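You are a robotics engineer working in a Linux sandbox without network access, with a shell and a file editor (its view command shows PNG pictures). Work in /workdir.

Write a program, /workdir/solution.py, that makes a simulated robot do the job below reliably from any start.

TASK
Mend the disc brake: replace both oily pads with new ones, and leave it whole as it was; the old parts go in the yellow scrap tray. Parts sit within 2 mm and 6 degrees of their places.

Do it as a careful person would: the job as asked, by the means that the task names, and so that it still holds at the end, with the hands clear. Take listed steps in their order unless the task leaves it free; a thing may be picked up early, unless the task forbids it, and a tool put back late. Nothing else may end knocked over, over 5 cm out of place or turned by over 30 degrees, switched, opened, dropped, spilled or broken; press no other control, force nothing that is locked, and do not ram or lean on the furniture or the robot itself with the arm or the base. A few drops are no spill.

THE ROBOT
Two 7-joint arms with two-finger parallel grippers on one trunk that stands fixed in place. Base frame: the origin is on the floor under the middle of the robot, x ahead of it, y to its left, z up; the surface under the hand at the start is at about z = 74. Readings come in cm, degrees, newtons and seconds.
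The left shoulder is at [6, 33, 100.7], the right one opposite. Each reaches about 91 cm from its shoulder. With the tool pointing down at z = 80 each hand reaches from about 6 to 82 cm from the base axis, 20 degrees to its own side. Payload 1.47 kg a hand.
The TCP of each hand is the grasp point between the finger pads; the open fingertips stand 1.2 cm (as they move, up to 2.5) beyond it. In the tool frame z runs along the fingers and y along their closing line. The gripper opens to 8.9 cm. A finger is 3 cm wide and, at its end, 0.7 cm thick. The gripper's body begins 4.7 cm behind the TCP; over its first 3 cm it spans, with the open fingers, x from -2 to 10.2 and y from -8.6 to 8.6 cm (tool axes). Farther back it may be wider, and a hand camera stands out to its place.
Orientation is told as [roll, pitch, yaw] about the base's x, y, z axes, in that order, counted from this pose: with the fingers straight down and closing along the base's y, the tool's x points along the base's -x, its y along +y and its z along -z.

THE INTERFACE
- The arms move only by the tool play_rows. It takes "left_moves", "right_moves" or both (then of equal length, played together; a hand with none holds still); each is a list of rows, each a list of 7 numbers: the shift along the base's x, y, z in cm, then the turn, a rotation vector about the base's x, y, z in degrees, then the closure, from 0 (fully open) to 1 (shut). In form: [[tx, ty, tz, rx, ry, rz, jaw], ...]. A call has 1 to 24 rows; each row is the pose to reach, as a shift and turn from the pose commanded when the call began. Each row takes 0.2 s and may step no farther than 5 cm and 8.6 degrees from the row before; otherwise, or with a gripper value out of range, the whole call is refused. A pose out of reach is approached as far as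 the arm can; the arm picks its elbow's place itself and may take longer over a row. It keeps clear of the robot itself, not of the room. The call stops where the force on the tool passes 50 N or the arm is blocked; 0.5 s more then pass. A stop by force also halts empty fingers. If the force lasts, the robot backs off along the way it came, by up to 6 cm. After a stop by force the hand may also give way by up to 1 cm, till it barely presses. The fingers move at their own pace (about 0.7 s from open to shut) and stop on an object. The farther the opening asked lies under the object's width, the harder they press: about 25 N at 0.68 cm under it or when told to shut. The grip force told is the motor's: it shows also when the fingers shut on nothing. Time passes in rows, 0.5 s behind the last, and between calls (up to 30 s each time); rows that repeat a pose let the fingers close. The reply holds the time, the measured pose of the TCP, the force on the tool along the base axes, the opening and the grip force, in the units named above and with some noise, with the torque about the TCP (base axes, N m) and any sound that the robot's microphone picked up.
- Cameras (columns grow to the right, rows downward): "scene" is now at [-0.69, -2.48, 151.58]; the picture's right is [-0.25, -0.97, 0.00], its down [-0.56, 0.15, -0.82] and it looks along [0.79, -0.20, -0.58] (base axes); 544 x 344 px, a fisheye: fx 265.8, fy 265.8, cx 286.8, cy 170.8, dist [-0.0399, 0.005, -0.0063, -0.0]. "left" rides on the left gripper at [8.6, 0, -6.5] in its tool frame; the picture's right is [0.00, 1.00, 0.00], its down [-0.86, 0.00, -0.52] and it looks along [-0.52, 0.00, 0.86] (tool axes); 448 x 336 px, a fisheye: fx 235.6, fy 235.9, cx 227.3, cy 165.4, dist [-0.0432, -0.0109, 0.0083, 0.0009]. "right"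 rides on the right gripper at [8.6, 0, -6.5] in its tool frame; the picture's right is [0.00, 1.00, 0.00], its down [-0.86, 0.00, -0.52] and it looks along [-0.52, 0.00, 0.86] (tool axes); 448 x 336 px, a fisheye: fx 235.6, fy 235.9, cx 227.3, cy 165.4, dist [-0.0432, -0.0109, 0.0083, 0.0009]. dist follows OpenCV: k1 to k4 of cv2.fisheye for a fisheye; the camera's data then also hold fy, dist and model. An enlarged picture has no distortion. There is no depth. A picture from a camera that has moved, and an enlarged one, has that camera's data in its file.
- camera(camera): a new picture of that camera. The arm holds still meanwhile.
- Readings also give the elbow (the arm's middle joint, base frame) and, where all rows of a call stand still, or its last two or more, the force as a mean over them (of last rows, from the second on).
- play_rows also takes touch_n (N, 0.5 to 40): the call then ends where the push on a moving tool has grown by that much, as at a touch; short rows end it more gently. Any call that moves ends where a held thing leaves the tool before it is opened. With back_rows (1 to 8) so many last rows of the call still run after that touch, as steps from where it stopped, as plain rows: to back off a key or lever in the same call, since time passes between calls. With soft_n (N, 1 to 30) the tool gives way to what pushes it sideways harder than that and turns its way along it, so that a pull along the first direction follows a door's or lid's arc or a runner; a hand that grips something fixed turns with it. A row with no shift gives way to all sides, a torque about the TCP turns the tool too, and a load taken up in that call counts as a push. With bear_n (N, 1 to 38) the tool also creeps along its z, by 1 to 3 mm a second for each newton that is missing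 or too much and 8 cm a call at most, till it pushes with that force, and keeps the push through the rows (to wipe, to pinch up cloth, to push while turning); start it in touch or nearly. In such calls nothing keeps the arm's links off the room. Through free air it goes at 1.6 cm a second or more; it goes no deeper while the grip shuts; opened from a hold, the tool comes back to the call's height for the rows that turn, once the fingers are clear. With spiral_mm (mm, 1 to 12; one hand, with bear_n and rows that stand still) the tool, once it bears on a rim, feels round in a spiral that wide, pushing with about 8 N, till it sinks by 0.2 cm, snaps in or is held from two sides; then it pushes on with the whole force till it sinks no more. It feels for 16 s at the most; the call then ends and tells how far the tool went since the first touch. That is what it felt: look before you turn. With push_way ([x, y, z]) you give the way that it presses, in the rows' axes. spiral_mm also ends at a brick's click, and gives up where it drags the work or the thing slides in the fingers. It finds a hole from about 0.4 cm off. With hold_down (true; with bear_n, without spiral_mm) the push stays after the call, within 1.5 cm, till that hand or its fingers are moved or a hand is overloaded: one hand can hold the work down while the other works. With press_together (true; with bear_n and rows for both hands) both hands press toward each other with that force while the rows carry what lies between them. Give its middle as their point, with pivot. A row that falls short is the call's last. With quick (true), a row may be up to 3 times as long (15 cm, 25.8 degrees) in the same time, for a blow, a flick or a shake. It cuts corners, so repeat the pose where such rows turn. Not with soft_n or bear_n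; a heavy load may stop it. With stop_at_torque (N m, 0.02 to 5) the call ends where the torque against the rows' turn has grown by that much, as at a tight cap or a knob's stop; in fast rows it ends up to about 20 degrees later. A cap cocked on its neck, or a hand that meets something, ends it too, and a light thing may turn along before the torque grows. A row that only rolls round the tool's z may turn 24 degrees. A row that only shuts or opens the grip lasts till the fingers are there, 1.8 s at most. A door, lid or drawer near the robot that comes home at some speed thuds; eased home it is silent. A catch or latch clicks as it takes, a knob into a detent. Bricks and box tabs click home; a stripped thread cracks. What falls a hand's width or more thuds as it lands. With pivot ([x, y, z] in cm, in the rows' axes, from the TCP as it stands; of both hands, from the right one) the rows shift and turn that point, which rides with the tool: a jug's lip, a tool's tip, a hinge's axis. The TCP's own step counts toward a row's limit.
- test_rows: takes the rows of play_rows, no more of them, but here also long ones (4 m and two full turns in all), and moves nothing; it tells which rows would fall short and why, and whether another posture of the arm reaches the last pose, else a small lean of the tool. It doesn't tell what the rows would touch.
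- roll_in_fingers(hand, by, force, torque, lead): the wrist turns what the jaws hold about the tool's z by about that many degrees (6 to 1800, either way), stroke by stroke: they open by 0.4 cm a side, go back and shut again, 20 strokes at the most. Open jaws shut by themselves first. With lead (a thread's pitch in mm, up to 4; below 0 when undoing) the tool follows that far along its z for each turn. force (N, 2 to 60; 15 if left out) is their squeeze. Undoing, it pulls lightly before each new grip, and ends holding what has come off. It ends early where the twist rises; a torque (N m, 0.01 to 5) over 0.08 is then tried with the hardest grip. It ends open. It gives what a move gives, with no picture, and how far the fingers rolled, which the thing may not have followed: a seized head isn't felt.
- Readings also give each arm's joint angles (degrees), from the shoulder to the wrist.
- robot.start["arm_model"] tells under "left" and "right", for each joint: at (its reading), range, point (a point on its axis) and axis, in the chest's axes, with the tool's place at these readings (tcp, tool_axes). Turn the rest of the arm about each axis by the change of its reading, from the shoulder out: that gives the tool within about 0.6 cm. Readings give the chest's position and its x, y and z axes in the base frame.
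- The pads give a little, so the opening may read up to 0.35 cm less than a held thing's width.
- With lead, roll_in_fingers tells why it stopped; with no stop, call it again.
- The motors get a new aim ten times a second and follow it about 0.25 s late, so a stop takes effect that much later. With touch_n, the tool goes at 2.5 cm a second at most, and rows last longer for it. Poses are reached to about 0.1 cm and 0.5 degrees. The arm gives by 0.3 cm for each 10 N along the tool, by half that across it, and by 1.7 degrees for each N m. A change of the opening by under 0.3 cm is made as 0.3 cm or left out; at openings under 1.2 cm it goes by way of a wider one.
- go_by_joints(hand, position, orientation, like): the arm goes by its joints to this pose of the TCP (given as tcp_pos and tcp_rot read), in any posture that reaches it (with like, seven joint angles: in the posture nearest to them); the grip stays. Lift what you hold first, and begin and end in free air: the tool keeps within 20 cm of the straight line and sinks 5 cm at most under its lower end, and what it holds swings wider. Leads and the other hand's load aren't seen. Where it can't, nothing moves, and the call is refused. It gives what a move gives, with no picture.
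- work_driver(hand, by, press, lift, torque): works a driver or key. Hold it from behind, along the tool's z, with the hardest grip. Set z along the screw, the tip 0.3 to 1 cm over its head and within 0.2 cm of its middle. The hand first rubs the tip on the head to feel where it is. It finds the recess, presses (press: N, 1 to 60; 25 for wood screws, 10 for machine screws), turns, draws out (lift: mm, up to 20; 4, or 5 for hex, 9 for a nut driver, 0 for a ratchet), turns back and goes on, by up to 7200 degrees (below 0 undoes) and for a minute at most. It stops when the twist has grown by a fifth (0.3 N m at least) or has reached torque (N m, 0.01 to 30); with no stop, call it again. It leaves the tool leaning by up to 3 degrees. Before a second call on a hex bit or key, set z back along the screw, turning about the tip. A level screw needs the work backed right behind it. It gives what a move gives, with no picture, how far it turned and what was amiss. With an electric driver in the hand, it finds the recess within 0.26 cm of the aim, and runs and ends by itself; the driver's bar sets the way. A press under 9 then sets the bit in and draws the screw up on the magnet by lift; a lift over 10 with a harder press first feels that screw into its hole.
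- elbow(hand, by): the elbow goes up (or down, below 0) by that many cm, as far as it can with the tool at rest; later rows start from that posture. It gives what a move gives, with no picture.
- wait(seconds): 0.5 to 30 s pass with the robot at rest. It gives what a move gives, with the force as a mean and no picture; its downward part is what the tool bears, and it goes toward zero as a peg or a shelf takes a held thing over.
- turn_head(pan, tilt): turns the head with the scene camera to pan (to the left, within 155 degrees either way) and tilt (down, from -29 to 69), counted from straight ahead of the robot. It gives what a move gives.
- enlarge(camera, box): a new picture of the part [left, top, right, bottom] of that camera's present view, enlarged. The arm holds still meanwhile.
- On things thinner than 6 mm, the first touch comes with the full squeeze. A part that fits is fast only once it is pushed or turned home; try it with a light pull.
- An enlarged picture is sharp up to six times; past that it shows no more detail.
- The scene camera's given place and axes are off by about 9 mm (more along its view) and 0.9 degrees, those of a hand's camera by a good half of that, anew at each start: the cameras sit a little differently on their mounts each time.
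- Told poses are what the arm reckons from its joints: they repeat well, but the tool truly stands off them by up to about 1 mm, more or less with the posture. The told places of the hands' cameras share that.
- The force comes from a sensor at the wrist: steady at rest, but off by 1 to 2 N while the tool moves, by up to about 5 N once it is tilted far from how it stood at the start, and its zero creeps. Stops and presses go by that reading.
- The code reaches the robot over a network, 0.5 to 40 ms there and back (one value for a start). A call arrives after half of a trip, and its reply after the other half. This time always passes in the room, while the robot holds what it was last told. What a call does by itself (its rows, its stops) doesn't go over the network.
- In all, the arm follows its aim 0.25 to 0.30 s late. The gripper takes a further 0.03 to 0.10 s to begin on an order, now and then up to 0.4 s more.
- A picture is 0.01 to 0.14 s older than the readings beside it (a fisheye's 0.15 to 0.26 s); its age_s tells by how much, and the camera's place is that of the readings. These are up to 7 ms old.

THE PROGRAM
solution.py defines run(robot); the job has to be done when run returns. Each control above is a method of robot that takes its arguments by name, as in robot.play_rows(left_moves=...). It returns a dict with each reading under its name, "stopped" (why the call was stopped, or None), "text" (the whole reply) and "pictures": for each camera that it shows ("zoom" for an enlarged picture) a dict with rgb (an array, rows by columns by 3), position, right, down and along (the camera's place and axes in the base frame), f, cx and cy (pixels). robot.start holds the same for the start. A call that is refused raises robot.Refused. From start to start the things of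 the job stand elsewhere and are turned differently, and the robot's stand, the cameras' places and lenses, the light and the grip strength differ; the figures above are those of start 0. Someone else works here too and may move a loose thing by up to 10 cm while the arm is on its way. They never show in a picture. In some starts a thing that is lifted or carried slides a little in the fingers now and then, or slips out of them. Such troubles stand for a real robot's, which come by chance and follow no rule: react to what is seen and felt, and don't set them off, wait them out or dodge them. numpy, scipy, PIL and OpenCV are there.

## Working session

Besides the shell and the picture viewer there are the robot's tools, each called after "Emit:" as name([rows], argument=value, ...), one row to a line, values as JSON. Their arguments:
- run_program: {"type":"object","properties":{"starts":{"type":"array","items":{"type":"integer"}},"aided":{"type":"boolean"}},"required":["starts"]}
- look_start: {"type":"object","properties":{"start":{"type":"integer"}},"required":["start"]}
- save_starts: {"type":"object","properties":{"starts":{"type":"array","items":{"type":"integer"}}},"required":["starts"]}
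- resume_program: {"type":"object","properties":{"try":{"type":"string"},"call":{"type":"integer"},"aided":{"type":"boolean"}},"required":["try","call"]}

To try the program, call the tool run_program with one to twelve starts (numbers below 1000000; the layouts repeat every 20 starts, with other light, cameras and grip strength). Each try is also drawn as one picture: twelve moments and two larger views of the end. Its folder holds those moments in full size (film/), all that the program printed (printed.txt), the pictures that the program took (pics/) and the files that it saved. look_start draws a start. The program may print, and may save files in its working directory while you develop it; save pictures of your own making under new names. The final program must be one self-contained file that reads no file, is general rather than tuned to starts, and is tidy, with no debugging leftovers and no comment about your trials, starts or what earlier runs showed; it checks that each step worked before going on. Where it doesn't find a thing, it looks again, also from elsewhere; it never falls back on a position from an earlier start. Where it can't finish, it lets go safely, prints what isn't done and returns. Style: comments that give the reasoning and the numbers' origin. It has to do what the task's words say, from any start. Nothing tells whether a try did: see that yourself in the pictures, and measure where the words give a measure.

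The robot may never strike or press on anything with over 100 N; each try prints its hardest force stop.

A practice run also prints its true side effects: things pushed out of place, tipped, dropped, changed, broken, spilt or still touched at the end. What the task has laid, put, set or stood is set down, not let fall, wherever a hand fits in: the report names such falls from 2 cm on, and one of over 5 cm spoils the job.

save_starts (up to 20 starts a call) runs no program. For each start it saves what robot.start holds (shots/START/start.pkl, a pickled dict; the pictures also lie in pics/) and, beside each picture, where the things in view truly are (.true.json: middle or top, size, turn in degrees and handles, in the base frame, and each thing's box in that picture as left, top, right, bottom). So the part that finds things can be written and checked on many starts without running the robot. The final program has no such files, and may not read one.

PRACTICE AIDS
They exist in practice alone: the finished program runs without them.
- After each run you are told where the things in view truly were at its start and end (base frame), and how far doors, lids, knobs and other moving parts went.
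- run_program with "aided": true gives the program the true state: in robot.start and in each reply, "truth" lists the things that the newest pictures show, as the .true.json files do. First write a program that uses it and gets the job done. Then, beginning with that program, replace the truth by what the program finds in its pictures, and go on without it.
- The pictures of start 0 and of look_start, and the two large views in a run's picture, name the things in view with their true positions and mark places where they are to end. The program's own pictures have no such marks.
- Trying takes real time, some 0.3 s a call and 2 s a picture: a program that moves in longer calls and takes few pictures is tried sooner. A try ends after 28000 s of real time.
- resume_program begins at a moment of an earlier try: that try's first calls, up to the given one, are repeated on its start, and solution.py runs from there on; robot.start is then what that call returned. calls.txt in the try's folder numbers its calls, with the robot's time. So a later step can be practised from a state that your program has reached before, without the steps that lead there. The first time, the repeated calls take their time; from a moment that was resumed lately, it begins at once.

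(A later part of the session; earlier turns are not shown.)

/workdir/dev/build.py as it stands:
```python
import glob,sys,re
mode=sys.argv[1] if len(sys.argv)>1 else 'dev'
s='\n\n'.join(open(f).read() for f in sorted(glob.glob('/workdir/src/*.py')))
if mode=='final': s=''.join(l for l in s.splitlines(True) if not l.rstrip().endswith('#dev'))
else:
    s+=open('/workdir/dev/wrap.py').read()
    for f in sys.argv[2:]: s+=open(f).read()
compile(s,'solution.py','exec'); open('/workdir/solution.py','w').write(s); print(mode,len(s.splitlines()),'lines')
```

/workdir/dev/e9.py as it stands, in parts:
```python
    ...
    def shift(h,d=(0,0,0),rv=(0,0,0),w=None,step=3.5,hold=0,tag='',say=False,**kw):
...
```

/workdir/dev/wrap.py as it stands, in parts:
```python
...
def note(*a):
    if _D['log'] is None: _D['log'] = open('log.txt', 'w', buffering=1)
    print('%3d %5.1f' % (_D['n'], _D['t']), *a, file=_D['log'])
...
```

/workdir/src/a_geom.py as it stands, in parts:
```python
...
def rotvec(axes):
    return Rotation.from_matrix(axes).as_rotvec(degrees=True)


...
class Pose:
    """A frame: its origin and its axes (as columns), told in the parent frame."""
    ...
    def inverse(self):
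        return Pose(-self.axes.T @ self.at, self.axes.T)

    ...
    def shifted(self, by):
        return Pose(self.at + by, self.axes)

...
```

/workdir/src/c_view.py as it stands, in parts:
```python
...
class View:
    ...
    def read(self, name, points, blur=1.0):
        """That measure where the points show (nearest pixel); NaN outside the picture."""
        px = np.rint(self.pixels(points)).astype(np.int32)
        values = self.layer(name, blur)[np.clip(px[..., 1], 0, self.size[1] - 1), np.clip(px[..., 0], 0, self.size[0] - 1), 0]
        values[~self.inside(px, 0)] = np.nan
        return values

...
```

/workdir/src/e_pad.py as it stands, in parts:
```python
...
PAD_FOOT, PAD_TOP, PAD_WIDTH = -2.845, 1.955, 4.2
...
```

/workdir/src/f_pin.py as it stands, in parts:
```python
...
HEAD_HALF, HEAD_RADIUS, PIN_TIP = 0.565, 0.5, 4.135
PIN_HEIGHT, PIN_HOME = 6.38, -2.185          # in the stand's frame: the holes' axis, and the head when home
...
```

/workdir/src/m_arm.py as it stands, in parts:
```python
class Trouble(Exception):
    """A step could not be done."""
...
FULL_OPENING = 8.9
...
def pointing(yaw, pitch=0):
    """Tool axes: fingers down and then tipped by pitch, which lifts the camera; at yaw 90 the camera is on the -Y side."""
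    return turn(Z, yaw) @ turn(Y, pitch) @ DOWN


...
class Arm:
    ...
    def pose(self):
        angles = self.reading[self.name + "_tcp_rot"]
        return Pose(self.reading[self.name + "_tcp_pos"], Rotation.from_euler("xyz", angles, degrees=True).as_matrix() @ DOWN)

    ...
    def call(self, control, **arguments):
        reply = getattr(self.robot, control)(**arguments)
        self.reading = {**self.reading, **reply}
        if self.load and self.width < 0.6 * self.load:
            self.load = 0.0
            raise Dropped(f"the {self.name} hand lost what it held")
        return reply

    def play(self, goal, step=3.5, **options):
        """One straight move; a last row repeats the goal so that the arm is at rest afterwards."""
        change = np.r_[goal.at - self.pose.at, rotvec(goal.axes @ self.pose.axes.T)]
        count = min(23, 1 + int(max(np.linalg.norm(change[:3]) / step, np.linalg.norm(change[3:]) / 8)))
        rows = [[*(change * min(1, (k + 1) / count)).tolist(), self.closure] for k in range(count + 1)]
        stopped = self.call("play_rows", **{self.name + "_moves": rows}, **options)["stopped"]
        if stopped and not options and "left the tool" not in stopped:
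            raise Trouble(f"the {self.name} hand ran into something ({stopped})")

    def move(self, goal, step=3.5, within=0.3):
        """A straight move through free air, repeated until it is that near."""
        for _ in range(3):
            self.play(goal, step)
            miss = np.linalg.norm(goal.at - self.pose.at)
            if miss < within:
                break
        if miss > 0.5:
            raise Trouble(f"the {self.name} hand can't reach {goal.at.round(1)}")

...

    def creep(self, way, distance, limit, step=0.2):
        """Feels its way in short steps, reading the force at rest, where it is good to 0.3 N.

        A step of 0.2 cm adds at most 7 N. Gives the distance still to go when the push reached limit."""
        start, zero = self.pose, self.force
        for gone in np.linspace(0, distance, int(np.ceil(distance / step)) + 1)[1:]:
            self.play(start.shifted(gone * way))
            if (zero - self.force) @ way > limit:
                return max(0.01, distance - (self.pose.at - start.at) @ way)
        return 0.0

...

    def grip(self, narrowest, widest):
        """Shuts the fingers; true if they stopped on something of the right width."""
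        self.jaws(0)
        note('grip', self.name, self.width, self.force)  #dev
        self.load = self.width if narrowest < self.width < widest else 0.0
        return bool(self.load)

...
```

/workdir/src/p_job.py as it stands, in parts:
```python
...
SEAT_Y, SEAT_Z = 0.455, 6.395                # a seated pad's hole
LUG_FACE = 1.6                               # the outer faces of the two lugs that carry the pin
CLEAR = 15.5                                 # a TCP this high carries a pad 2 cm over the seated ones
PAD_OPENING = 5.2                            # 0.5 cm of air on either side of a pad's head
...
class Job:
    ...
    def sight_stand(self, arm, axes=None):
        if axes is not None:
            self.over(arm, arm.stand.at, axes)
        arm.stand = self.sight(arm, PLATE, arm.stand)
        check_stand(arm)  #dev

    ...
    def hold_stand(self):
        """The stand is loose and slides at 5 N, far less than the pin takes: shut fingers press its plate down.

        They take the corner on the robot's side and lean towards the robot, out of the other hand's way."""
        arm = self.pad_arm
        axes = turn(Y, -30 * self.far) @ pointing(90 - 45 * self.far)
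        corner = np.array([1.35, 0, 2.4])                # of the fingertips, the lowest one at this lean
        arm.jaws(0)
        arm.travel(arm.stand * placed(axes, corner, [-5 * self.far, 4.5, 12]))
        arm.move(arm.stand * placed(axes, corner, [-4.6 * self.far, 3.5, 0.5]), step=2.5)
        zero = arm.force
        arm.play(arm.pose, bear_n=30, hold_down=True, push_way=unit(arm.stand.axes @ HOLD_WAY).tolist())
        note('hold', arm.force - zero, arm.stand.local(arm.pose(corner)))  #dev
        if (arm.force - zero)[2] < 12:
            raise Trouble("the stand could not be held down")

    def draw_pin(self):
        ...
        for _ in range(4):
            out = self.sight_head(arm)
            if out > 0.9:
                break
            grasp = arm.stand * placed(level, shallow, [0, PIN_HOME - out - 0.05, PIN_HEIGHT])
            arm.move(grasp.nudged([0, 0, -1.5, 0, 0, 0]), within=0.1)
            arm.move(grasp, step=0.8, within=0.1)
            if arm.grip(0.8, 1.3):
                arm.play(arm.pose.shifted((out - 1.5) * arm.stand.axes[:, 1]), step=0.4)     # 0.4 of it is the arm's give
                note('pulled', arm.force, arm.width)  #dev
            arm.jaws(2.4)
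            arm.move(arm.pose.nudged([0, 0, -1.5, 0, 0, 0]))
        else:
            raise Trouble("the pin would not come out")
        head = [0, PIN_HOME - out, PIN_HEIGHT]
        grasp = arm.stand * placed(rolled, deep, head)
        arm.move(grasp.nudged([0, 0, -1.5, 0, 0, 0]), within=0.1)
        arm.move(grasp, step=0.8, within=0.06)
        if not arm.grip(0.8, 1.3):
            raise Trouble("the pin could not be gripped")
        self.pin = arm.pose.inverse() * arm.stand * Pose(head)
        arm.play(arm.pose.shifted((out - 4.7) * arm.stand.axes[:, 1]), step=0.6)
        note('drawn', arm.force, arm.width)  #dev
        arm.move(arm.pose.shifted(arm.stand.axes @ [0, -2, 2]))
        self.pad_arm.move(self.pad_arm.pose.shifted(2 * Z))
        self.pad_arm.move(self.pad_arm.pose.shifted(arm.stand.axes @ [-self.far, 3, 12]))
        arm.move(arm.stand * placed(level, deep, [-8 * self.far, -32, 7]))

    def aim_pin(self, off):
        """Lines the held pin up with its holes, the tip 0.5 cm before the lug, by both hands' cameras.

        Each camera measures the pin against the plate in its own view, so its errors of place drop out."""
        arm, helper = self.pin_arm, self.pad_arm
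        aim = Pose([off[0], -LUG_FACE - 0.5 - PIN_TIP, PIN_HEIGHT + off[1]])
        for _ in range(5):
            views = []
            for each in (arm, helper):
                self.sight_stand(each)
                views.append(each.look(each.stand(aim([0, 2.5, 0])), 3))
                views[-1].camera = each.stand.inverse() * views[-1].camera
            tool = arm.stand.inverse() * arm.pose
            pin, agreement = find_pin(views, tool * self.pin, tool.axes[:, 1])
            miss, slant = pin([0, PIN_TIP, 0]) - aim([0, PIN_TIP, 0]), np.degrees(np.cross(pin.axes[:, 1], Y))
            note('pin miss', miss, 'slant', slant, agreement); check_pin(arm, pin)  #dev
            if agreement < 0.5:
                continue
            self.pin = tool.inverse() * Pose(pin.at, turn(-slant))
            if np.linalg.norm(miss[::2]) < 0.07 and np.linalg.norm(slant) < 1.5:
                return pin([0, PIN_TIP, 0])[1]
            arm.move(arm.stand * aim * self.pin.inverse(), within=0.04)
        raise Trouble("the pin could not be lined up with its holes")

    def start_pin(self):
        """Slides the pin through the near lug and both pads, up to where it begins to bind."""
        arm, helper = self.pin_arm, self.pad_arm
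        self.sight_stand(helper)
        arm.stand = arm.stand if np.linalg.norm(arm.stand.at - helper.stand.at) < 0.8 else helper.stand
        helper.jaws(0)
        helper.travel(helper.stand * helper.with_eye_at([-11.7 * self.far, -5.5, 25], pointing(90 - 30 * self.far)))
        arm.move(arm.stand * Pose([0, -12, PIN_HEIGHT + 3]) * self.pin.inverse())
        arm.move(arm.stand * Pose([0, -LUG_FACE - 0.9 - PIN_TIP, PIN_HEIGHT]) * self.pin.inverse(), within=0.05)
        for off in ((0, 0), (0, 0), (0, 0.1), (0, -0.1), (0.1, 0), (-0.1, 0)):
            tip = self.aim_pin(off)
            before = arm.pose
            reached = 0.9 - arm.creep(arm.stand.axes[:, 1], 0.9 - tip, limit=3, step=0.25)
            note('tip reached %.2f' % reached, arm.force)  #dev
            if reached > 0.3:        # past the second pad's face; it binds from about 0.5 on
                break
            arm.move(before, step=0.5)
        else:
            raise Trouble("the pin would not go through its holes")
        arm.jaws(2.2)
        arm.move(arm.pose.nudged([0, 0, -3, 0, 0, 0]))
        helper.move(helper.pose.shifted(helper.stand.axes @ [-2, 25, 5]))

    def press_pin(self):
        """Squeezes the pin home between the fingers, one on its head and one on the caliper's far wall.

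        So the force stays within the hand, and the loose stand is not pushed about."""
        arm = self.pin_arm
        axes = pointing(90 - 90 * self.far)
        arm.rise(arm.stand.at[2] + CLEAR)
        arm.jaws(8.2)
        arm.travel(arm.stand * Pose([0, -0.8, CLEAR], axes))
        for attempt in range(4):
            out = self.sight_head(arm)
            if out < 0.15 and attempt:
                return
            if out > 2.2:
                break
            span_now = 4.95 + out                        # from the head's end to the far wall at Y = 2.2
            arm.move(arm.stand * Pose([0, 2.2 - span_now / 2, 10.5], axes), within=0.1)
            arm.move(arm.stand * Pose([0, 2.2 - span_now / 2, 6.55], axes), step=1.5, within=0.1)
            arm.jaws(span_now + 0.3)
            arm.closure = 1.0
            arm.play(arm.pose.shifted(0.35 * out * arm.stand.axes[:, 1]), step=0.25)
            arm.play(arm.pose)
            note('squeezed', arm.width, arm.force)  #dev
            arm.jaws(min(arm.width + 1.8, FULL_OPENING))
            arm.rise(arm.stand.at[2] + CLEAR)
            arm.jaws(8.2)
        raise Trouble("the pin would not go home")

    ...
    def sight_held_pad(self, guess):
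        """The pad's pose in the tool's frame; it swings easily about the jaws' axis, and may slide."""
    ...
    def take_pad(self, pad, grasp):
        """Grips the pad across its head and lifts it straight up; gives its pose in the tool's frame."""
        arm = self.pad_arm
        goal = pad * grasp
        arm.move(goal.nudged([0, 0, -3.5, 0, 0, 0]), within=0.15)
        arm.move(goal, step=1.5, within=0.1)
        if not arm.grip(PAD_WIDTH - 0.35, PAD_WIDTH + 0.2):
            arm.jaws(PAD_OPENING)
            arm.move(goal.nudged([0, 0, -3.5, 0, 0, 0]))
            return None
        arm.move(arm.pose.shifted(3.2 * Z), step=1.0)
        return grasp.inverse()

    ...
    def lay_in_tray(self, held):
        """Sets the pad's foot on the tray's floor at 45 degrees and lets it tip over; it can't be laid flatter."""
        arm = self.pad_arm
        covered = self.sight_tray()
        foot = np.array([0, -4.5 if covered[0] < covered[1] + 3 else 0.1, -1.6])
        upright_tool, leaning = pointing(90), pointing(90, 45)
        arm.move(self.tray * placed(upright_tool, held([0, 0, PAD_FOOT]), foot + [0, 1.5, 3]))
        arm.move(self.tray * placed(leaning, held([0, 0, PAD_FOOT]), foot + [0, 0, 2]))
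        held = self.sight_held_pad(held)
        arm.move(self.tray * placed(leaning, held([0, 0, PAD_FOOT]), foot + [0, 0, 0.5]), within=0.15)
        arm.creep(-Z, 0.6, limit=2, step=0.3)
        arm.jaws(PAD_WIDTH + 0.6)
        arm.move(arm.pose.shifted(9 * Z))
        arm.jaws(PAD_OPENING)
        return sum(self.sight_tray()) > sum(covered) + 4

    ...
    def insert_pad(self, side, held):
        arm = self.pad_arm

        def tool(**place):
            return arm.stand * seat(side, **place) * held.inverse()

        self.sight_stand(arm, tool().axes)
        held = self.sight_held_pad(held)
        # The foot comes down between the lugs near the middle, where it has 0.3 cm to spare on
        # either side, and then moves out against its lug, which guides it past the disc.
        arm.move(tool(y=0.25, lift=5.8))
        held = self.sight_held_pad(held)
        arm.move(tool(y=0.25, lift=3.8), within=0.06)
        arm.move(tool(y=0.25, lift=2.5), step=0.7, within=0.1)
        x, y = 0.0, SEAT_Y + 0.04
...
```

```bash
cd /workdir && python3 - <<'EOF'
import re
s=open('src/m_arm.py').read()
a=s.index('    def play(self'); b=s.index('    def move(self')
s=s[:a]+'''    def shift(self, by, spin=(0, 0, 0), step=3.5, **options):
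        """One straight move; a last row repeats its end so that the arm is at rest afterwards."""
        change = np.r_[by, spin]
        count = min(23, 1 + int(max(np.linalg.norm(by) / step, np.linalg.norm(spin) / 8)))
        rows = [[*(change * min(1, (k + 1) / count)).tolist(), self.closure] for k in range(count + 1)]
        stopped = self.call("play_rows", **{self.name + "_moves": rows}, **options)["stopped"]
        if stopped and not options and "left the tool" not in stopped:
            raise Trouble(f"the {self.name} hand ran into something ({stopped})")

'''+s[b:]
s=s.replace('''            self.play(goal, step)
            miss''','''            self.shift(goal.at - self.pose.at, rotvec(goal.axes @ self.pose.axes.T), step)
            miss''')
a=s.index('    def creep(self'); b=s.index('    def grip(self')
s=s[:a]+'''    def creep(self, way, goal, limit, step=0.2):
        """Feels its way to the goal in short steps; gives the distance still to go when the push reached limit.

        The force is read at rest, where it is good to 0.3 N, and a step of 0.2 cm adds at most 7 N.
        The joints stick and slip by 0.05 cm, so a step makes good only half of a sideways miss.
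        To what rubs from the side it gives way, by the arm's own give of 0.015 cm per newton."""
        across = np.eye(3) - np.outer(way, way)
        zero = self.force
        for _ in range(4 + int((goal - self.pose.at) @ way / step)):
            push, left = self.force - zero, (goal - self.pose.at) @ way
            note('      creep %.2f' % left, across @ (self.pose.at - goal), push)  #dev
            if left < 0.05 or -push @ way > limit:
                break
            if np.linalg.norm(across @ push) > 1:
                goal = self.pose.at + left * way + 0.03 * across @ push
            self.shift(min(step, left + 0.05) * way + 0.5 * across @ (goal - self.pose.at))
        return (goal - self.pose.at) @ way

    def jaws(self, opening):
        self.load, self.closure = 0.0, float(1 - opening / FULL_OPENING)
        self.shift(np.zeros(3))

'''+s[b:]
open('src/m_arm.py','w').write(s)
s=open('src/p_job.py').read()
s=s.replace("arm.play(arm.pose, bear_n=30","arm.shift(np.zeros(3), bear_n=30")
s=s.replace("arm.play(arm.pose.shifted((out - 1.5) * arm.stand.axes[:, 1]), step=0.4)","arm.shift((out - 1.5) * arm.stand.axes[:, 1], step=0.4)")
s=s.replace("arm.play(arm.pose.shifted((out - 4.7) * arm.stand.axes[:, 1]), step=0.6)","arm.shift((out - 4.7) * arm.stand.axes[:, 1], step=0.6)")
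s=s.replace("arm.play(arm.pose.shifted(0.35 * out * arm.stand.axes[:, 1]), step=0.25)\n            arm.play(arm.pose)","arm.shift(0.35 * out * arm.stand.axes[:, 1], step=0.25)\n            arm.shift(np.zeros(3))")
s=s.replace("arm.creep(-Z, 0.6, limit=2, step=0.3)","arm.creep(-Z, arm.pose.at - 0.6 * Z, limit=2, step=0.3)")
s=s.replace("if agreement < 0.5:\n                continue","if agreement < 0.35:\n                continue")
s=s.replace('''            if np.linalg.norm(miss[::2]) < 0.07 and np.linalg.norm(slant) < 1.5:
                return pin([0, PIN_TIP, 0])[1]
''','''            if np.linalg.norm(miss[::2]) < 0.15 and np.linalg.norm(slant) < 1.5:
                return
''')
s=s.replace('''            tip = self.aim_pin(off)
            before = arm.pose
            reached = 0.9 - arm.creep(arm.stand.axes[:, 1], 0.9 - tip, limit=3, step=0.25)
''','''            self.aim_pin()
            before = arm.pose
            goal = arm.stand * Pose([off[0], 0.9 - PIN_TIP, PIN_HEIGHT + off[1]]) * self.pin.inverse()
            reached = 0.9 - arm.creep(arm.stand.axes[:, 1], goal.at, limit=3)
''')
s=s.replace("def aim_pin(self, off):","def aim_pin(self):").replace("aim = Pose([off[0], -LUG_FACE - 0.5 - PIN_TIP, PIN_HEIGHT + off[1]])","aim = Pose([0, -LUG_FACE - 0.8 - PIN_TIP, PIN_HEIGHT])").replace("the tip 0.5 cm before","the tip 0.8 cm before")
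a=s.index('        self.sight_stand(arm, tool().axes)'); b=s.index("        arm.jaws(PAD_OPENING)\n        self.sight_stand(arm, arm.stand.axes @ pointing(90))\n        return self.sight_seat")
s=s[:a]+'''        x, y = 0.0, SLOT_Y[0]
        for attempt in range(1, 9):
            self.sight_stand(arm, tool().axes)
            held = self.sight_held_pad(held)
            # The foot comes down between the lugs near the middle, where it has 0.3 cm to spare
            # on either side, and only then moves out to pass between the disc and the piston.
            arm.move(tool(y=0.25, lift=5.8))
            held = self.sight_held_pad(held)
            arm.move(tool(y=0.25, lift=4.0), within=0.15)
            arm.move(tool(y=0.25, lift=3.2), step=0.5, within=0.15)
            torque, force = arm.torque, arm.force
            lift = arm.creep(-Z, tool(x=x, y=y, lift=-0.3).at, limit=4.5) - 0.3
            note('pad stopped at %.2f' % lift, arm.force - force, arm.torque - torque)  #dev
            if lift < 0.3:
                break
            push, torque = (arm.force - force) @ arm.stand.axes, (arm.torque - torque) @ arm.stand.axes
            if lift > 1.87:
                # On the caliper's top: the slot is only 0.1 cm wider than the pad. The torque tells which corner rests.
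                x -= 0.06 * np.sign(-held([0, 0, PAD_FOOT])[2] * push[0] - torque[1])
            else:
                y = SLOT_Y[attempt % 3]
            arm.shift(3 * Z, step=1)
        else:
            raise Trouble("a new pad would not go into its slot")
'''+s[b:]
s=s.replace("LUG_FACE = 1.6 ","SLOT_Y = 0.43, 0.36, 0.5                     # where to try the pad's way down, the likeliest first\nLUG_FACE = 1.6 ")
open('src/p_job.py','w').write(s)
EOF
grep -n "\.play(" src/*.py; python3 dev/build.py dev
```

```text
dev 1103 lines
```

Emit:
run_program(starts=[0,3], aided=true)

```text
start 0: the program ran to its end; ended at 348 s after 351 calls; force stops 0; side effects: none; picture: runs/020_start0/film.png
truly, at the start (base frame, cm): new silver pad middle [45.5, 19.0, 77.3], turned -90.0 degrees; new silver pad middle [45.5, 13.0, 77.3], turned 90.0 degrees; pad pin middle [45.5, 1.7, 82.3], turned 0.0 degrees; oily pad middle [45.5, 2.5, 81.9], turned -90.0 degrees; oily pad middle [45.5, 1.5, 81.9], turned 90.0 degrees; scrap tray top [44.5, -14.5, 75.3], turned -90.0 degrees; yellow scrap tray middle [44.5, -14.5, 75.9], turned -90.0 degrees; brake caliper middle [45.5, 2.0, 78.8], turned -90.0 degrees; brake board middle [43.5, 2.0, 75.1], turned -90.0 degrees; brake leaflet middle [68.6, 2.9, 87.3], turned -89.0 degrees; green lead middle [58.7, -41.0, 74.3]
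truly, at the end (base frame, cm): new silver pad middle [45.6, 2.2, 81.9], turned -90.0 degrees; new silver pad middle [45.7, 1.2, 81.9], turned 89.0 degrees; pad pin middle [45.6, 1.4, 82.3], turned 0.0 degrees; oily pad middle [44.6, -12.1, 75.6], turned -90.0 degrees; oily pad middle [44.6, -17.3, 75.6], turned -90.0 degrees; scrap tray top [44.6, -14.5, 75.3], turned -90.0 degrees; brake caliper middle [45.6, 1.7, 78.8], turned -90.0 degrees; brake board middle [43.5, 2.0, 75.1], turned -90.0 degrees; yellow scrap tray middle [44.6, -14.5, 75.9], turned -90.0 degrees; brake leaflet middle [68.6, 2.9, 87.3], turned -89.0 degrees

start 3: the program ran to its end; ended at 336 s after 327 calls; force stops 0; side effects: brake pin is still touched; picture: runs/020_start3/film.png
truly, at the start (base frame, cm): new silver pad middle [50.5, 19.0, 77.3], turned -90.0 degrees; new silver pad middle [50.5, 13.0, 77.3], turned 90.0 degrees; pad pin middle [50.5, 1.7, 82.3], turned 0.0 degrees; oily pad middle [50.5, 2.5, 81.9], turned -90.0 degrees; oily pad middle [50.5, 1.5, 81.9], turned 90.0 degrees; scrap tray top [49.5, -14.5, 75.3], turned -90.0 degrees; yellow scrap tray middle [49.5, -14.5, 75.9], turned -90.0 degrees; brake caliper middle [50.5, 2.0, 78.8], turned -90.0 degrees; brake board middle [48.5, 2.0, 75.1], turned -90.0 degrees; green lead middle [63.7, -41.0, 74.3]; brake leaflet middle [74.8, 4.6, 87.3], turned -83.0 degrees
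truly, at the end (base frame, cm): new silver pad middle [50.6, 2.3, 81.9], turned -90.0 degrees; new silver pad middle [50.6, 1.3, 81.9], turned 89.0 degrees; pad pin middle [50.6, -2.0, 92.9], turned 0.0 degrees; oily pad middle [49.6, -12.2, 75.6], turned -91.0 degrees; oily pad middle [49.5, -17.2, 75.6], turned -91.0 degrees; scrap tray top [49.6, -14.5, 75.3], turned -90.0 degrees; brake caliper middle [50.6, 1.8, 78.8], turned -91.0 degrees; yellow scrap tray middle [49.6, -14.5, 75.9], turned -90.0 degrees; brake board middle [48.6, 2.0, 75.1], turned -90.0 degrees; brake leaflet middle [74.8, 4.6, 87.3], turned -83.0 degrees; green lead middle [63.7, -41.0, 74.3]
Stopped because the pin would not go through its holes. Not done: put the pin back; press the pin home.
```

```bash
cd /workdir && sed -n '/fit the first/,$p' runs/020_start0/log.txt | cut -c1-150 | grep -v "stand score"; echo; sed -n '/put the pin back/,$p' runs/020_start3/log.txt | cut -c1-150 | grep -v "stand score" | head -70
```

```text
137 149.3 == fit the first new pad
140 153.3 spots [[-0.2, 17.4, 0.0], [0.0, 11.4, 0.0]]
142 154.7 standing [0.68, 0.51, 0.51, 0.48, 0.58, 0.49, 0.49, 0.36]
142 154.7 new pad [-0.16 11.04  1.74] 0.90
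142 154.7    pad err [ 0.17 -0.24 -0.03] rel [ 0.02 -0.23 -0.06] new silver pad 1 90.0
146 160.7 grip left 4.17 [ 0.2 -0.2 -0.1]
150 164.9    stand err left [ 0.09 -0.04  0.02] yaw -0.5 (-91) [45.7, 1.8, 78.8]
151 164.9 held [-0.2  -0.1   4.84] [-0.46 -0.07  0.38] 0.85
151 164.9    pad err [0.15 0.   0.09] rel [0.06 0.04 0.06] new silver pad 0 90.0
153 166.8 held [-0.21 -0.1   4.87] [ 0.31 -0.04  0.2 ] 0.85
153 166.8    pad err [ 0.16  0.03 -0.02] rel [ 0.07  0.06 -0.04] new silver pad 0 90.0
155 169.5       creep 3.54 [0.08 0.19 0.  ] [0. 0. 0.]
156 170.4       creep 3.33 [-0.03  0.08  0.  ] [ 0.1 -0.4  0.4]
157 171.4       creep 3.10 [0.   0.05 0.  ] [ 0.  -0.2  0.2]
158 172.3       creep 2.89 [-0.01  0.08  0.  ] [0.4 0.1 0.3]
159 173.2       creep 2.66 [0.02 0.05 0.  ] [ 0.  -0.1  0.3]
160 174.2       creep 2.53 [ 0.03 -0.02  0.  ] [0.4 0.1 0. ]
161 175.1       creep 2.29 [ 0.01 -0.01  0.  ] [0.  0.  0.4]
162 176.0       creep 2.28 [ 0.01 -0.02  0.  ] [-1.5  1.1  3.9]
163 177.0       creep 1.90 [-0.02 -0.01  0.  ] [0.6 0.  0.2]
164 177.9       creep 1.70 [-0.02 -0.02  0.  ] [ 0.4 -0.2  0.2]
165 178.8       creep 1.49 [-0.02 -0.02  0.  ] [ 0.4 -0.2  0.2]
166 179.8       creep 1.37 [-0.02 -0.04  0.  ] [0.2 0.2 0.3]
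167 180.7       creep 1.16 [-0.    0.05  0.  ] [ 0.3 -1.3  0.1]
168 181.6       creep 0.90 [0.   0.02 0.  ] [ 0.2 -0.6  0.2]
169 182.6       creep 0.62 [-0.01  0.01  0.  ] [ 0.  -0.3 -0.1]
170 183.5       creep 0.52 [0.   0.02 0.  ] [-0.1 -0.2  0.1]
171 184.4       creep 0.31 [-0.02  0.02  0.  ] [-0.2 -0.3  0.3]
172 185.4       creep 0.26 [ 0.04 -0.    0.  ] [-2.3  1.   3.4]
173 186.3       creep 0.25 [ 0.07 -0.04  0.  ] [-2.6  1.9  5.6]
173 186.3 pad stopped at -0.05 [-2.6  1.9  5.6] [7. 9. 2.]
179 192.0    stand err left [ 0.03 -0.02  0.02] yaw -0.5 (-91) [45.7, 1.8, 78.8]
180 192.0 seat -1 [-0.11  0.    0.16] [-0.94  1.83 -0.53] 0.60
180 192.0 == fit the second new pad
183 196.1 spots [[-0.2, 17.4, 0.0], [0.2, 11.4, 0.0]]
185 197.6 standing [0.31, 0.28, 0.27, 0.26, 0.22, 0.23, 0.2, 0.18]
185 197.6 new pad [0.18 9.96 1.77] 0.15
185 197.6    pad err [ 0.52 -7.2  -0.01] rel [ 0.49 -7.17 -0.02] new silver pad 1 -90.0
187 199.7 standing [0.59, 0.47, 0.47, 0.37, 0.5, 0.4, 0.47, 0.29]
187 199.7 new pad [-0.17 17.28  1.75] 0.81
187 199.7    pad err [ 0.22  0.11 -0.03] rel [ 0.19  0.14 -0.04] new silver pad 1 -90.0
190 205.2 grip left 4.17 [ 0.4 -0.4 -0.2]
194 209.8    stand err left [ 0.08 -0.01  0.04] yaw -0.5 (-91) [45.7, 1.8, 78.8]
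195 209.8 held [ 1.05 -0.13  4.85] [ 2.36 -0.08 -0.39] 0.78
195 209.8    pad err [ 0.07 -0.03  0.1 ] rel [-0.01 -0.02  0.06] new silver pad 2 -91.0
197 211.3 held [ 1.09 -0.12  4.82] [0.15 0.22 0.16] 0.70
197 211.3    pad err [ 0.14 -0.02  0.12] rel [ 0.06 -0.02  0.08] new silver pad 1 -91.0
199 213.7       creep 3.41 [-0.03 -0.18  0.  ] [0. 0. 0.]
200 214.6       creep 3.23 [-0.05 -0.06  0.  ] [ 0.2 -0.2 -0.1]
201 215.6       creep 3.08 [ 0.05 -0.09  0.  ] [ 0.3  0.  -0.1]
202 216.5       creep 2.86 [ 0.05 -0.05  0.  ] [ 0.4 -0.1  0.1]
203 217.4       creep 2.68 [-0.05  0.05  0.  ] [ 0.3 -0.3  0. ]
204 218.4       creep 2.44 [-0.06  0.03  0.  ] [ 0.6 -0.6 -0.1]
205 219.3       creep 2.27 [ 0.04 -0.01  0.  ] [ 0.1 -0.2 -0.2]
206 220.3       creep 2.03 [ 0.05 -0.02  0.  ] [ 0.5  0.1 -0.1]
207 221.2       creep 1.82 [-0.02  0.01  0.  ] [0.4 0.1 0.1]
208 222.1       creep 1.69 [-0.01 -0.    0.  ] [ 0.3 -0.1 -0.2]
209 223.1       creep 1.43 [0.01 0.02 0.  ] [ 0.5  0.2 -0.1]
210 224.0       creep 1.23 [0.01 0.01 0.  ] [ 0.2 -0.1  0.1]
211 224.9       creep 1.10 [0.01 0.01 0.  ] [0.4 0.  0. ]
212 225.9       creep 0.89 [ 0.02 -0.    0.  ] [ 0.2  0.1 -0.1]
213 226.8       creep 0.74 [-0.01 -0.    0.  ] [ 1.5 -0.1  0.3]
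214 227.7       creep 0.45 [-0.05  0.    0.  ] [0.7 0.1 0. ]
215 228.7       creep 0.33 [-0.04 -0.02  0.  ] [-0.1  0.6  2.5]
216 229.6       creep 0.32 [-0.02 -0.02  0.  ] [-1.7  1.8  6.3]
216 229.6 pad stopped at 0.02 [-1.7  1.8  6.3] [ 0.  2. -4.]
221 234.3    stand err left [ 0.08 -0.02  0.05] yaw -0.5 (-91) [45.7, 1.8, 78.8]
222 234.3 seat 1 [-0.09  0.07  0.08] [1.92 2.53 1.42] 0.69
222 234.3 == put the pin back
223 234.3    stand err left [ 0.07 -0.    0.04] yaw -0.5 (-91) [45.7, 1.8, 78.8]
231 243.3    stand err right [-0.08 -0.01  0.11] yaw -0.7 (-91) [45.7, 1.8, 78.8]
233 243.3    stand err left [ 0.11 -0.    0.01] yaw -0.5 (-91) [45.7, 1.8, 78.8]
234 243.3 pin score 0.67 [0.82, 0.61]
234 243.3 pin miss [-0.07 -0.    0.01] slant [ 0.63  0.   -0.54] 0.6075949367088608
234 243.3    pin err [ 0.05  0.05 -0.03] 90 0.0
234 243.3       creep 3.29 [-0.02  0.    0.07] [0. 0. 0.]
235 246.0       creep 3.08 [-0.01  0.    0.08] [ 0.  -0.1 -0.1]
236 246.9       creep 2.97 [-0.01  0.   -0.04] [ 0.1 -0.1 -0.2]
237 247.9       creep 2.78 [-0.01  0.   -0.03] [ 0.   0.2 -0.3]
238 248.8       creep 2.54 [-0.02  0.   -0.04] [ 0.1 -0.1 -0.2]
239 249.8       creep 2.31 [-0.03  0.    0.07] [ 0.1 -0.1 -0.4]
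240 250.7       creep 2.14 [ 0.01 -0.   -0.02] [ 0.9 -0.9  0.6]
241 251.6       creep 1.94 [-0.01  0.   -0.02] [ 0.9 -0.6  0.2]
242 252.6       creep 1.70 [-0.    0.   -0.02] [ 0.5 -0.3  0. ]
243 253.5       creep 1.49 [-0.03  0.   -0.02] [ 0.4 -0.2  0.1]
244 254.4       creep 1.29 [ 0.   -0.   -0.02] [-0.2 -0.2  0.2]
245 255.3       creep 1.15 [-0.01  0.    0.  ] [-0.5 -1.8  0.1]
246 256.3       creep 1.05 [ 0.03 -0.    0.  ] [-0.7 -3.2  0.1]
246 256.3 tip reached -0.15 [-1.3 -3.2  0.4]
248 258.0    stand err right [-0.09  0.04  0.11] yaw -0.7 (-91) [45.7, 1.8, 78.8]
250 258.0    stand err left [0.11 0.   0.  ] yaw -0.5 (-91) [45.7, 1.8, 78.8]
251 258.0 pin score 0.66 [0.82, 0.54]
251 258.0 pin miss [-0.1   0.16  0.07] slant [ 0.18 -0.    0.06] 0.5443037974683544
251 258.0    pin err [0.09 0.11 0.  ] 90 0.0
251 258.0       creep 3.14 [-0.11  0.    0.08] [0. 0. 0.]
252 260.4       creep 2.90 [-0.03  0.    0.11] [-0.1 -0.3  0.1]
253 261.3       creep 2.71 [-0.03  0.   -0.02] [-0.1  0.   0.1]
254 262.2       creep 2.46 [-0.06  0.   -0.01] [-0.1 -0.2 -0.1]
255 263.2       creep 2.28 [ 0.05 -0.   -0.03] [0.  0.1 0.1]
256 264.1       creep 2.08 [-0.05  0.   -0.04] [0.2 0.1 0.1]
257 265.0       creep 1.88 [ 0.04 -0.    0.01] [-0.2  0.2  0.5]
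258 266.0       creep 1.66 [ 0.02 -0.    0.01] [0.4 0.  0.3]
259 266.9       creep 1.45 [ 0.01 -0.   -0.02] [0.1 0.  0. ]
260 267.8       creep 1.34 [ 0.02 -0.   -0.03] [-0.1 -0.1  0.2]
261 268.8       creep 1.14 [ 0.02 -0.   -0.01] [-0.6 -1.1  0.4]
262 269.7       creep 0.97 [ 0.02 -0.    0.  ] [-0.9 -2.7  0.3]
263 270.6       creep 0.89 [ 0.02 -0.    0.01] [-0.2 -4.2  0.2]
263 270.6 tip reached 0.01 [-1.  -4.3  0.3]
265 272.4    stand err right [-0.06  0.03  0.1 ] yaw -0.7 (-91) [45.7, 1.8, 78.8]
267 272.4    stand err left [ 0.12  0.01 -0.  ] yaw -0.5 (-91) [45.7, 1.8, 78.8]
268 272.4 pin score 0.62 [0.9, 0.58]
268 272.4 pin miss [-0.09  0.28  0.14] slant [-0.01  0.    0.59] 0.5822784810126582
268 272.4    pin err [ 0.08  0.03 -0.03] 90 -1.0
270 275.3    stand err right [-0.09  0.02  0.09] yaw -0.6 (-91) [45.7, 1.8, 78.8]
272 275.3    stand err left [ 0.12  0.01 -0.  ] yaw -0.5 (-91) [45.7, 1.8, 78.8]
273 275.3 pin score 0.66 [0.87, 0.56]
273 275.3 pin miss [-0.04 -0.02  0.02] slant [-0.28  0.   -0.04] 0.5569620253164557
273 275.3    pin err [ 0.06  0.03 -0.06] 90 0.0
273 275.3       creep 3.33 [-0.04  0.   -0.1 ] [0. 0. 0.]
274 277.7       creep 3.12 [-0.05  0.   -0.11] [0.5 0.  0.3]
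275 278.6       creep 2.92 [ 0.02 -0.    0.01] [ 0.3 -0.1  0. ]
276 279.6       creep 2.72 [ 0.02 -0.   -0.  ] [ 0.4 -0.3  0.3]
277 280.5       creep 2.52 [ 0.04 -0.    0.01] [ 0.4 -0.3 -0.2]
278 281.4       creep 2.32 [-0.08  0.   -0.03] [ 0.7 -0.4 -0.6]
279 282.4       creep 2.14 [ 0.01 -0.   -0.06] [ 0.2 -0.5 -0.6]
280 283.3       creep 1.96 [-0.    0.   -0.05] [ 0.  -1.6 -3.2]
281 284.2       creep 1.70 [-0.02  0.    0.1 ] [ 0.5  0.  -1.3]
282 285.2       creep 1.47 [ 0.01 -0.    0.04] [ 0.3 -0.1  0. ]
283 286.1       creep 1.27 [ 0.01 -0.    0.02] [-0.2  0.   0.2]
284 287.0       creep 1.14 [ 0.01 -0.    0.01] [ 0.6 -1.7 -0.1]
285 288.0       creep 1.02 [ 0.05 -0.   -0.  ] [-0.2 -2.6  0.4]
286 288.9       creep 0.96 [ 0.02 -0.   -0.  ] [ 0.4 -3.8  0.1]
286 288.9 tip reached -0.06 [-0.5 -3.9  0.3]
288 290.6    stand err right [-0.1   0.01  0.1 ] yaw -0.7 (-91) [45.7, 1.8, 78.8]
290 290.6    stand err left [ 0.12  0.03 -0.01] yaw -0.5 (-91) [45.7, 1.8, 78.8]
291 290.6 pin score 0.65 [0.94, 0.57]
291 290.6 pin miss [-0.14  0.26 -0.01] slant [-0.23  0.   -0.62] 0.569620253164557
291 290.6    pin err [ 0.08  0.01 -0.09] 90 0.0
291 290.6       creep 3.04 [-0.08  0.    0.07] [0. 0. 0.]
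292 293.1       creep 2.81 [ 0.01 -0.    0.02] [ 0.   0.  -0.2]
293 294.1       creep 2.62 [-0.02  0.    0.06] [-0.2 -0.2 -0.1]
294 295.1       creep 2.43 [ 0.02 -0.    0.02] [-0.2 -0.5  0.1]
295 296.1       creep 2.16 [-0.  0.  0.] [ 0.1 -0.5 -0.2]
296 297.0       creep 2.10 [ 0.01 -0.    0.04] [ 0.6 -0.6 -0.1]
297 297.9       creep 1.89 [ 0.03 -0.    0.03] [ 1.8 -0.6  0.1]
298 298.9       creep 1.67 [-0.04  0.   -0.03] [ 0.7 -0.3  1.1]
299 299.8       creep 1.49 [-0.04  0.   -0.05] [ 0.5 -0.6  0.2]
300 300.8       creep 1.27 [-0.03  0.   -0.04] [-0.1 -0.3 -0.2]
301 301.7       creep 1.12 [-0.01  0.   -0.01] [ 0.  -1.7  0.1]
302 302.6       creep 0.98 [ 0.   -0.    0.01] [-0.5 -3.5  0.3]
302 302.6 tip reached -0.08 [-1.2 -3.3  0.8]
304 304.4    stand err right [-0.01 -0.06  0.09] yaw -0.7 (-91) [45.6, 1.9, 78.8]
306 304.4    stand err left [ 0.21 -0.07 -0.01] yaw -0.5 (-91) [45.6, 1.9, 78.8]
307 304.4 pin score 0.61 [0.84, 0.54]
307 304.4 pin miss [-0.18  0.38  0.07] slant [-0.4   0.   -0.37] 0.5443037974683544
307 304.4    pin err [ 0.03  0.13 -0.02] 90 0.0
311 308.8    stand err right [ 0.   -0.05  0.1 ] yaw -0.7 (-91) [45.6, 1.9, 78.8]
313 308.8    stand err left [ 0.21 -0.07 -0.01] yaw -0.5 (-91) [45.6, 1.9, 78.8]
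314 308.8 pin score 0.66 [0.82, 0.52]
314 308.8 pin miss [-0.05 -0.05  0.03] slant [ 0.05  0.   -0.64] 0.5189873417721519
314 308.8    pin err [-0.02  0.1  -0.03] 90 0.0
314 308.8       creep 3.34 [-0.09  0.    0.04] [0. 0. 0.]
315 311.5       creep 3.13 [-0.07  0.   -0.09] [ 0.6  0.2 -0.3]
316 312.5       creep 2.93 [-0.01  0.    0.02] [ 0.6  0.5 -0.6]
317 313.4       creep 2.71 [-0.01  0.    0.03] [ 0.6  0.2 -0.4]
318 314.3       creep 2.52 [ 0.   -0.    0.02] [ 0.6  0.  -0.2]
319 315.3       creep 2.32 [-0.01  0.   -0.  ] [ 0.7 -0.2 -0.3]
320 316.2       creep 2.12 [ 0.01 -0.   -0.01] [0.6 0.2 0.1]
321 317.1       creep 1.91 [-0.02  0.    0.01] [0.5 0.4 0.4]
322 318.1       creep 1.72 [-0.02  0.   -0.  ] [ 0.4  0.3 -0.2]
323 319.0       creep 1.52 [ 0.   -0.   -0.02] [ 0.5  0.3 -0.1]
324 319.9       creep 1.31 [-0.03  0.   -0.03] [0.6 0.4 0. ]
325 320.9       creep 1.19 [ 0.01 -0.   -0.  ] [-0.2 -1.7 -1.2]
326 321.8       creep 1.05 [-0.02  0.    0.01] [ 0.3 -2.4 -1.1]
327 322.8       creep 0.76 [-0.    0.    0.02] [ 0.1 -1.3 -0.5]
328 323.7       creep 0.56 [-0.01  0.    0.02] [ 0.2 -1.5  0.1]
329 324.6       creep 0.43 [ 0.02 -0.    0.02] [-0.1 -2.4  0.2]
330 325.6       creep 0.33 [ 0.03 -0.    0.04] [-1.4 -5.   1. ]
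330 325.6 tip reached 0.57 [-2.6 -5.4  1.2]
333 330.4 == press the pin home
338 336.0    stand err right [-0.18 -0.1   0.06] yaw -0.7 (-91) [45.7, 1.9, 78.8]
339 336.0 head out 1.46 0.97
343 341.0    ! play_rows  ['heard: snap']
344 341.9 squeezed 4.88 [-1.   0.7  4. ]
349 347.1    stand err right [-0.06 -0.06  0.04] yaw -0.6 (-90) [45.6, 1.7, 78.8]
350 347.1 head out -0.04 0.98
351 348.4 end; cpu 27

226 242.7 == put the pin back
227 242.7    stand err left [-0.02 -0.1  -0.07] yaw -1.0 (-91) [50.6, 1.8, 78.8]
235 252.1    stand err right [0.02 0.05 0.09] yaw -1.2 (-91) [50.6, 1.8, 78.8]
237 252.1    stand err left [-0.04 -0.11 -0.07] yaw -1.0 (-91) [50.6, 1.8, 78.8]
238 252.1 pin score 0.59 [0.77, 0.89]
238 252.1 pin miss [0.02 0.   0.08] slant [-0.13  0.    0.19] 0.7721518987341772
238 252.1    pin err [0.11 0.05 0.01] 90 -1.0
238 252.1       creep 3.30 [-0.    0.    0.07] [0. 0. 0.]
239 254.6       creep 3.11 [-0.03  0.   -0.04] [-0.3  0.3  0.2]
240 255.6       creep 2.87 [-0.02  0.    0.06] [ 0.1 -0.2  0. ]
241 256.6       creep 2.66 [-0.02  0.   -0.03] [ 0.  -0.1  0.6]
242 257.5       creep 2.46 [-0.01  0.   -0.02] [0.  0.2 0.3]
243 258.5       creep 2.26 [-0.01  0.   -0.04] [-0.1  0.   0.3]
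244 259.5       creep 2.05 [-0.04  0.    0.07] [ 0.  -0.1  0.1]
245 260.4       creep 1.82 [-0.01  0.    0.01] [-0.4  0.4  0.2]
246 261.4       creep 1.67 [-0.03  0.   -0.  ] [-1.2  0.4  0.5]
247 262.4       creep 1.49 [ 0.04 -0.    0.01] [-0.6  0.   0.4]
248 263.4       creep 1.29 [ 0.04 -0.   -0.02] [-1.  -1.4  1.1]
249 264.3       creep 1.11 [ 0.01 -0.   -0.01] [-0.7 -2.   0.7]
250 265.3       creep 1.00 [ 0.01 -0.    0.01] [-1.5 -3.6  0.9]
250 265.3 tip reached -0.10 [-1.6 -4.3  0.6]
252 267.1    stand err right [0.01 0.06 0.1 ] yaw -1.1 (-91) [50.6, 1.8, 78.8]
254 267.1    stand err left [-0.02 -0.1  -0.08] yaw -1.0 (-91) [50.6, 1.8, 78.8]
255 267.1 pin score 0.58 [0.7, 0.92]
255 267.1 pin miss [0.04 0.21 0.03] slant [-0.1   0.    0.51] 0.6962025316455697
255 267.1    pin err [ 0.12  0.06 -0.05] 90 -1.0
255 267.1       creep 3.10 [-0.01  0.    0.02] [0. 0. 0.]
256 270.9       creep 2.89 [ 0.01 -0.    0.02] [ 0.2 -0.1  0. ]
257 271.9       creep 2.69 [-0.01  0.    0.04] [ 0.   0.  -0.3]
258 272.8       creep 2.48 [ 0.   -0.    0.02] [-0.1  0.1 -0.1]
259 273.8       creep 2.29 [ 0.01 -0.    0.03] [ 0.2  0.  -0.2]
260 274.8       creep 2.10 [ 0.02 -0.    0.02] [-0.2  0.  -0.1]
261 275.8       creep 1.86 [ 0.   -0.    0.04] [-0.3  0.  -0.4]
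262 276.7       creep 1.65 [-0.    0.    0.03] [-0.2  0.1 -0.2]
263 277.7       creep 1.46 [ 0.   -0.    0.02] [-0.2 -0.2 -0.3]
264 278.7       creep 1.27 [-0.    0.   -0.03] [-0.5 -0.2  0.7]
265 279.6       creep 1.17 [-0.01  0.   -0.01] [-0.6 -1.3  0.2]
266 280.6       creep 1.04 [-0.03  0.    0.01] [-1.2 -2.8  0.1]
267 281.6       creep 0.93 [ 0.06 -0.   -0.  ] [-1.3 -4.3  0.7]
267 281.6 tip reached -0.03 [-1.5 -4.8  0.7]
269 283.4    stand err right [0.02 0.07 0.11] yaw -1.2 (-91) [50.6, 1.8, 78.8]
271 283.4    stand err left [-0.03 -0.09 -0.08] yaw -1.0 (-91) [50.6, 1.8, 78.8]
272 283.4 pin score 0.55 [0.78, 0.94]
272 283.4 pin miss [0.05 0.39 0.05] slant [-0.68  0.    0.28] 0.7848101265822784
272 283.4    pin err [0.03 0.04 0.05] 90 -1.0
272 283.4       creep 2.92 [ 0.02 -0.   -0.12] [0. 0. 0.]
273 285.9       creep 2.69 [ 0.   -0.   -0.02] [ 0.1  0.  -0.1]
274 286.9       creep 2.50 [ 0.01 -0.   -0.01] [0.1 0.  0.1]
275 287.9       creep 2.31 [ 0.01 -0.   -0.03] [ 0.2 -0.2 -0.1]
276 288.8       creep 2.15 [-0.02  0.   -0.06] [ 0.1 -0.8 -0.5]
277 289.8       creep 1.95 [-0.04  0.   -0.06] [ 0.1 -1.2 -2.6]
278 290.8       creep 1.72 [-0.02  0.    0.07] [ 0.1 -0.1 -1.1]
279 291.7       creep 1.52 [ 0.   -0.    0.02] [ 0.2 -0.2 -0.2]
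280 292.7       creep 1.30 [ 0.01 -0.    0.04] [0.  0.2 0. ]
281 293.7       creep 1.16 [ 0.01 -0.    0.  ] [-0.1 -1.5 -0.3]
282 294.6       creep 1.05 [ 0.01 -0.    0.  ] [-0.7 -3.4  0.2]
282 294.6 tip reached -0.15 [-1.1 -4.   0. ]
284 296.2    stand err right [0.01 0.08 0.12] yaw -1.2 (-91) [50.6, 1.8, 78.8]
286 296.2    stand err left [-0.02 -0.07 -0.08] yaw -1.0 (-91) [50.6, 1.8, 78.8]
287 296.2 pin score 0.54 [0.71, 0.81]
287 296.2 pin miss [0.04 0.69 0.01] slant [ 0.02 -0.    0.02] 0.7088607594936709
287 296.2    pin err [ 0.04  0.14 -0.06] 90 -1.0
287 296.2       creep 2.61 [ 0.04 -0.    0.12] [0. 0. 0.]
288 300.0       creep 2.37 [ 0.02 -0.    0.02] [ 0.1 -0.5  0. ]
289 300.9       creep 2.18 [ 0.01 -0.   -0.  ] [ 0.  -0.5  0.2]
290 301.9       creep 2.00 [ 0.01 -0.    0.05] [-0.1 -0.7  0.4]
291 302.9       creep 1.74 [-0.03  0.    0.07] [-0.2 -0.1  0.5]
292 303.9       creep 1.67 [-0.    0.    0.04] [-0.7 -1.8  2.7]
293 304.8       creep 1.37 [-0.01  0.   -0.08] [ 0.  -0.4  0.6]
294 305.8       creep 1.18 [ 0.   -0.   -0.06] [ 0.2 -0.5  0.1]
```

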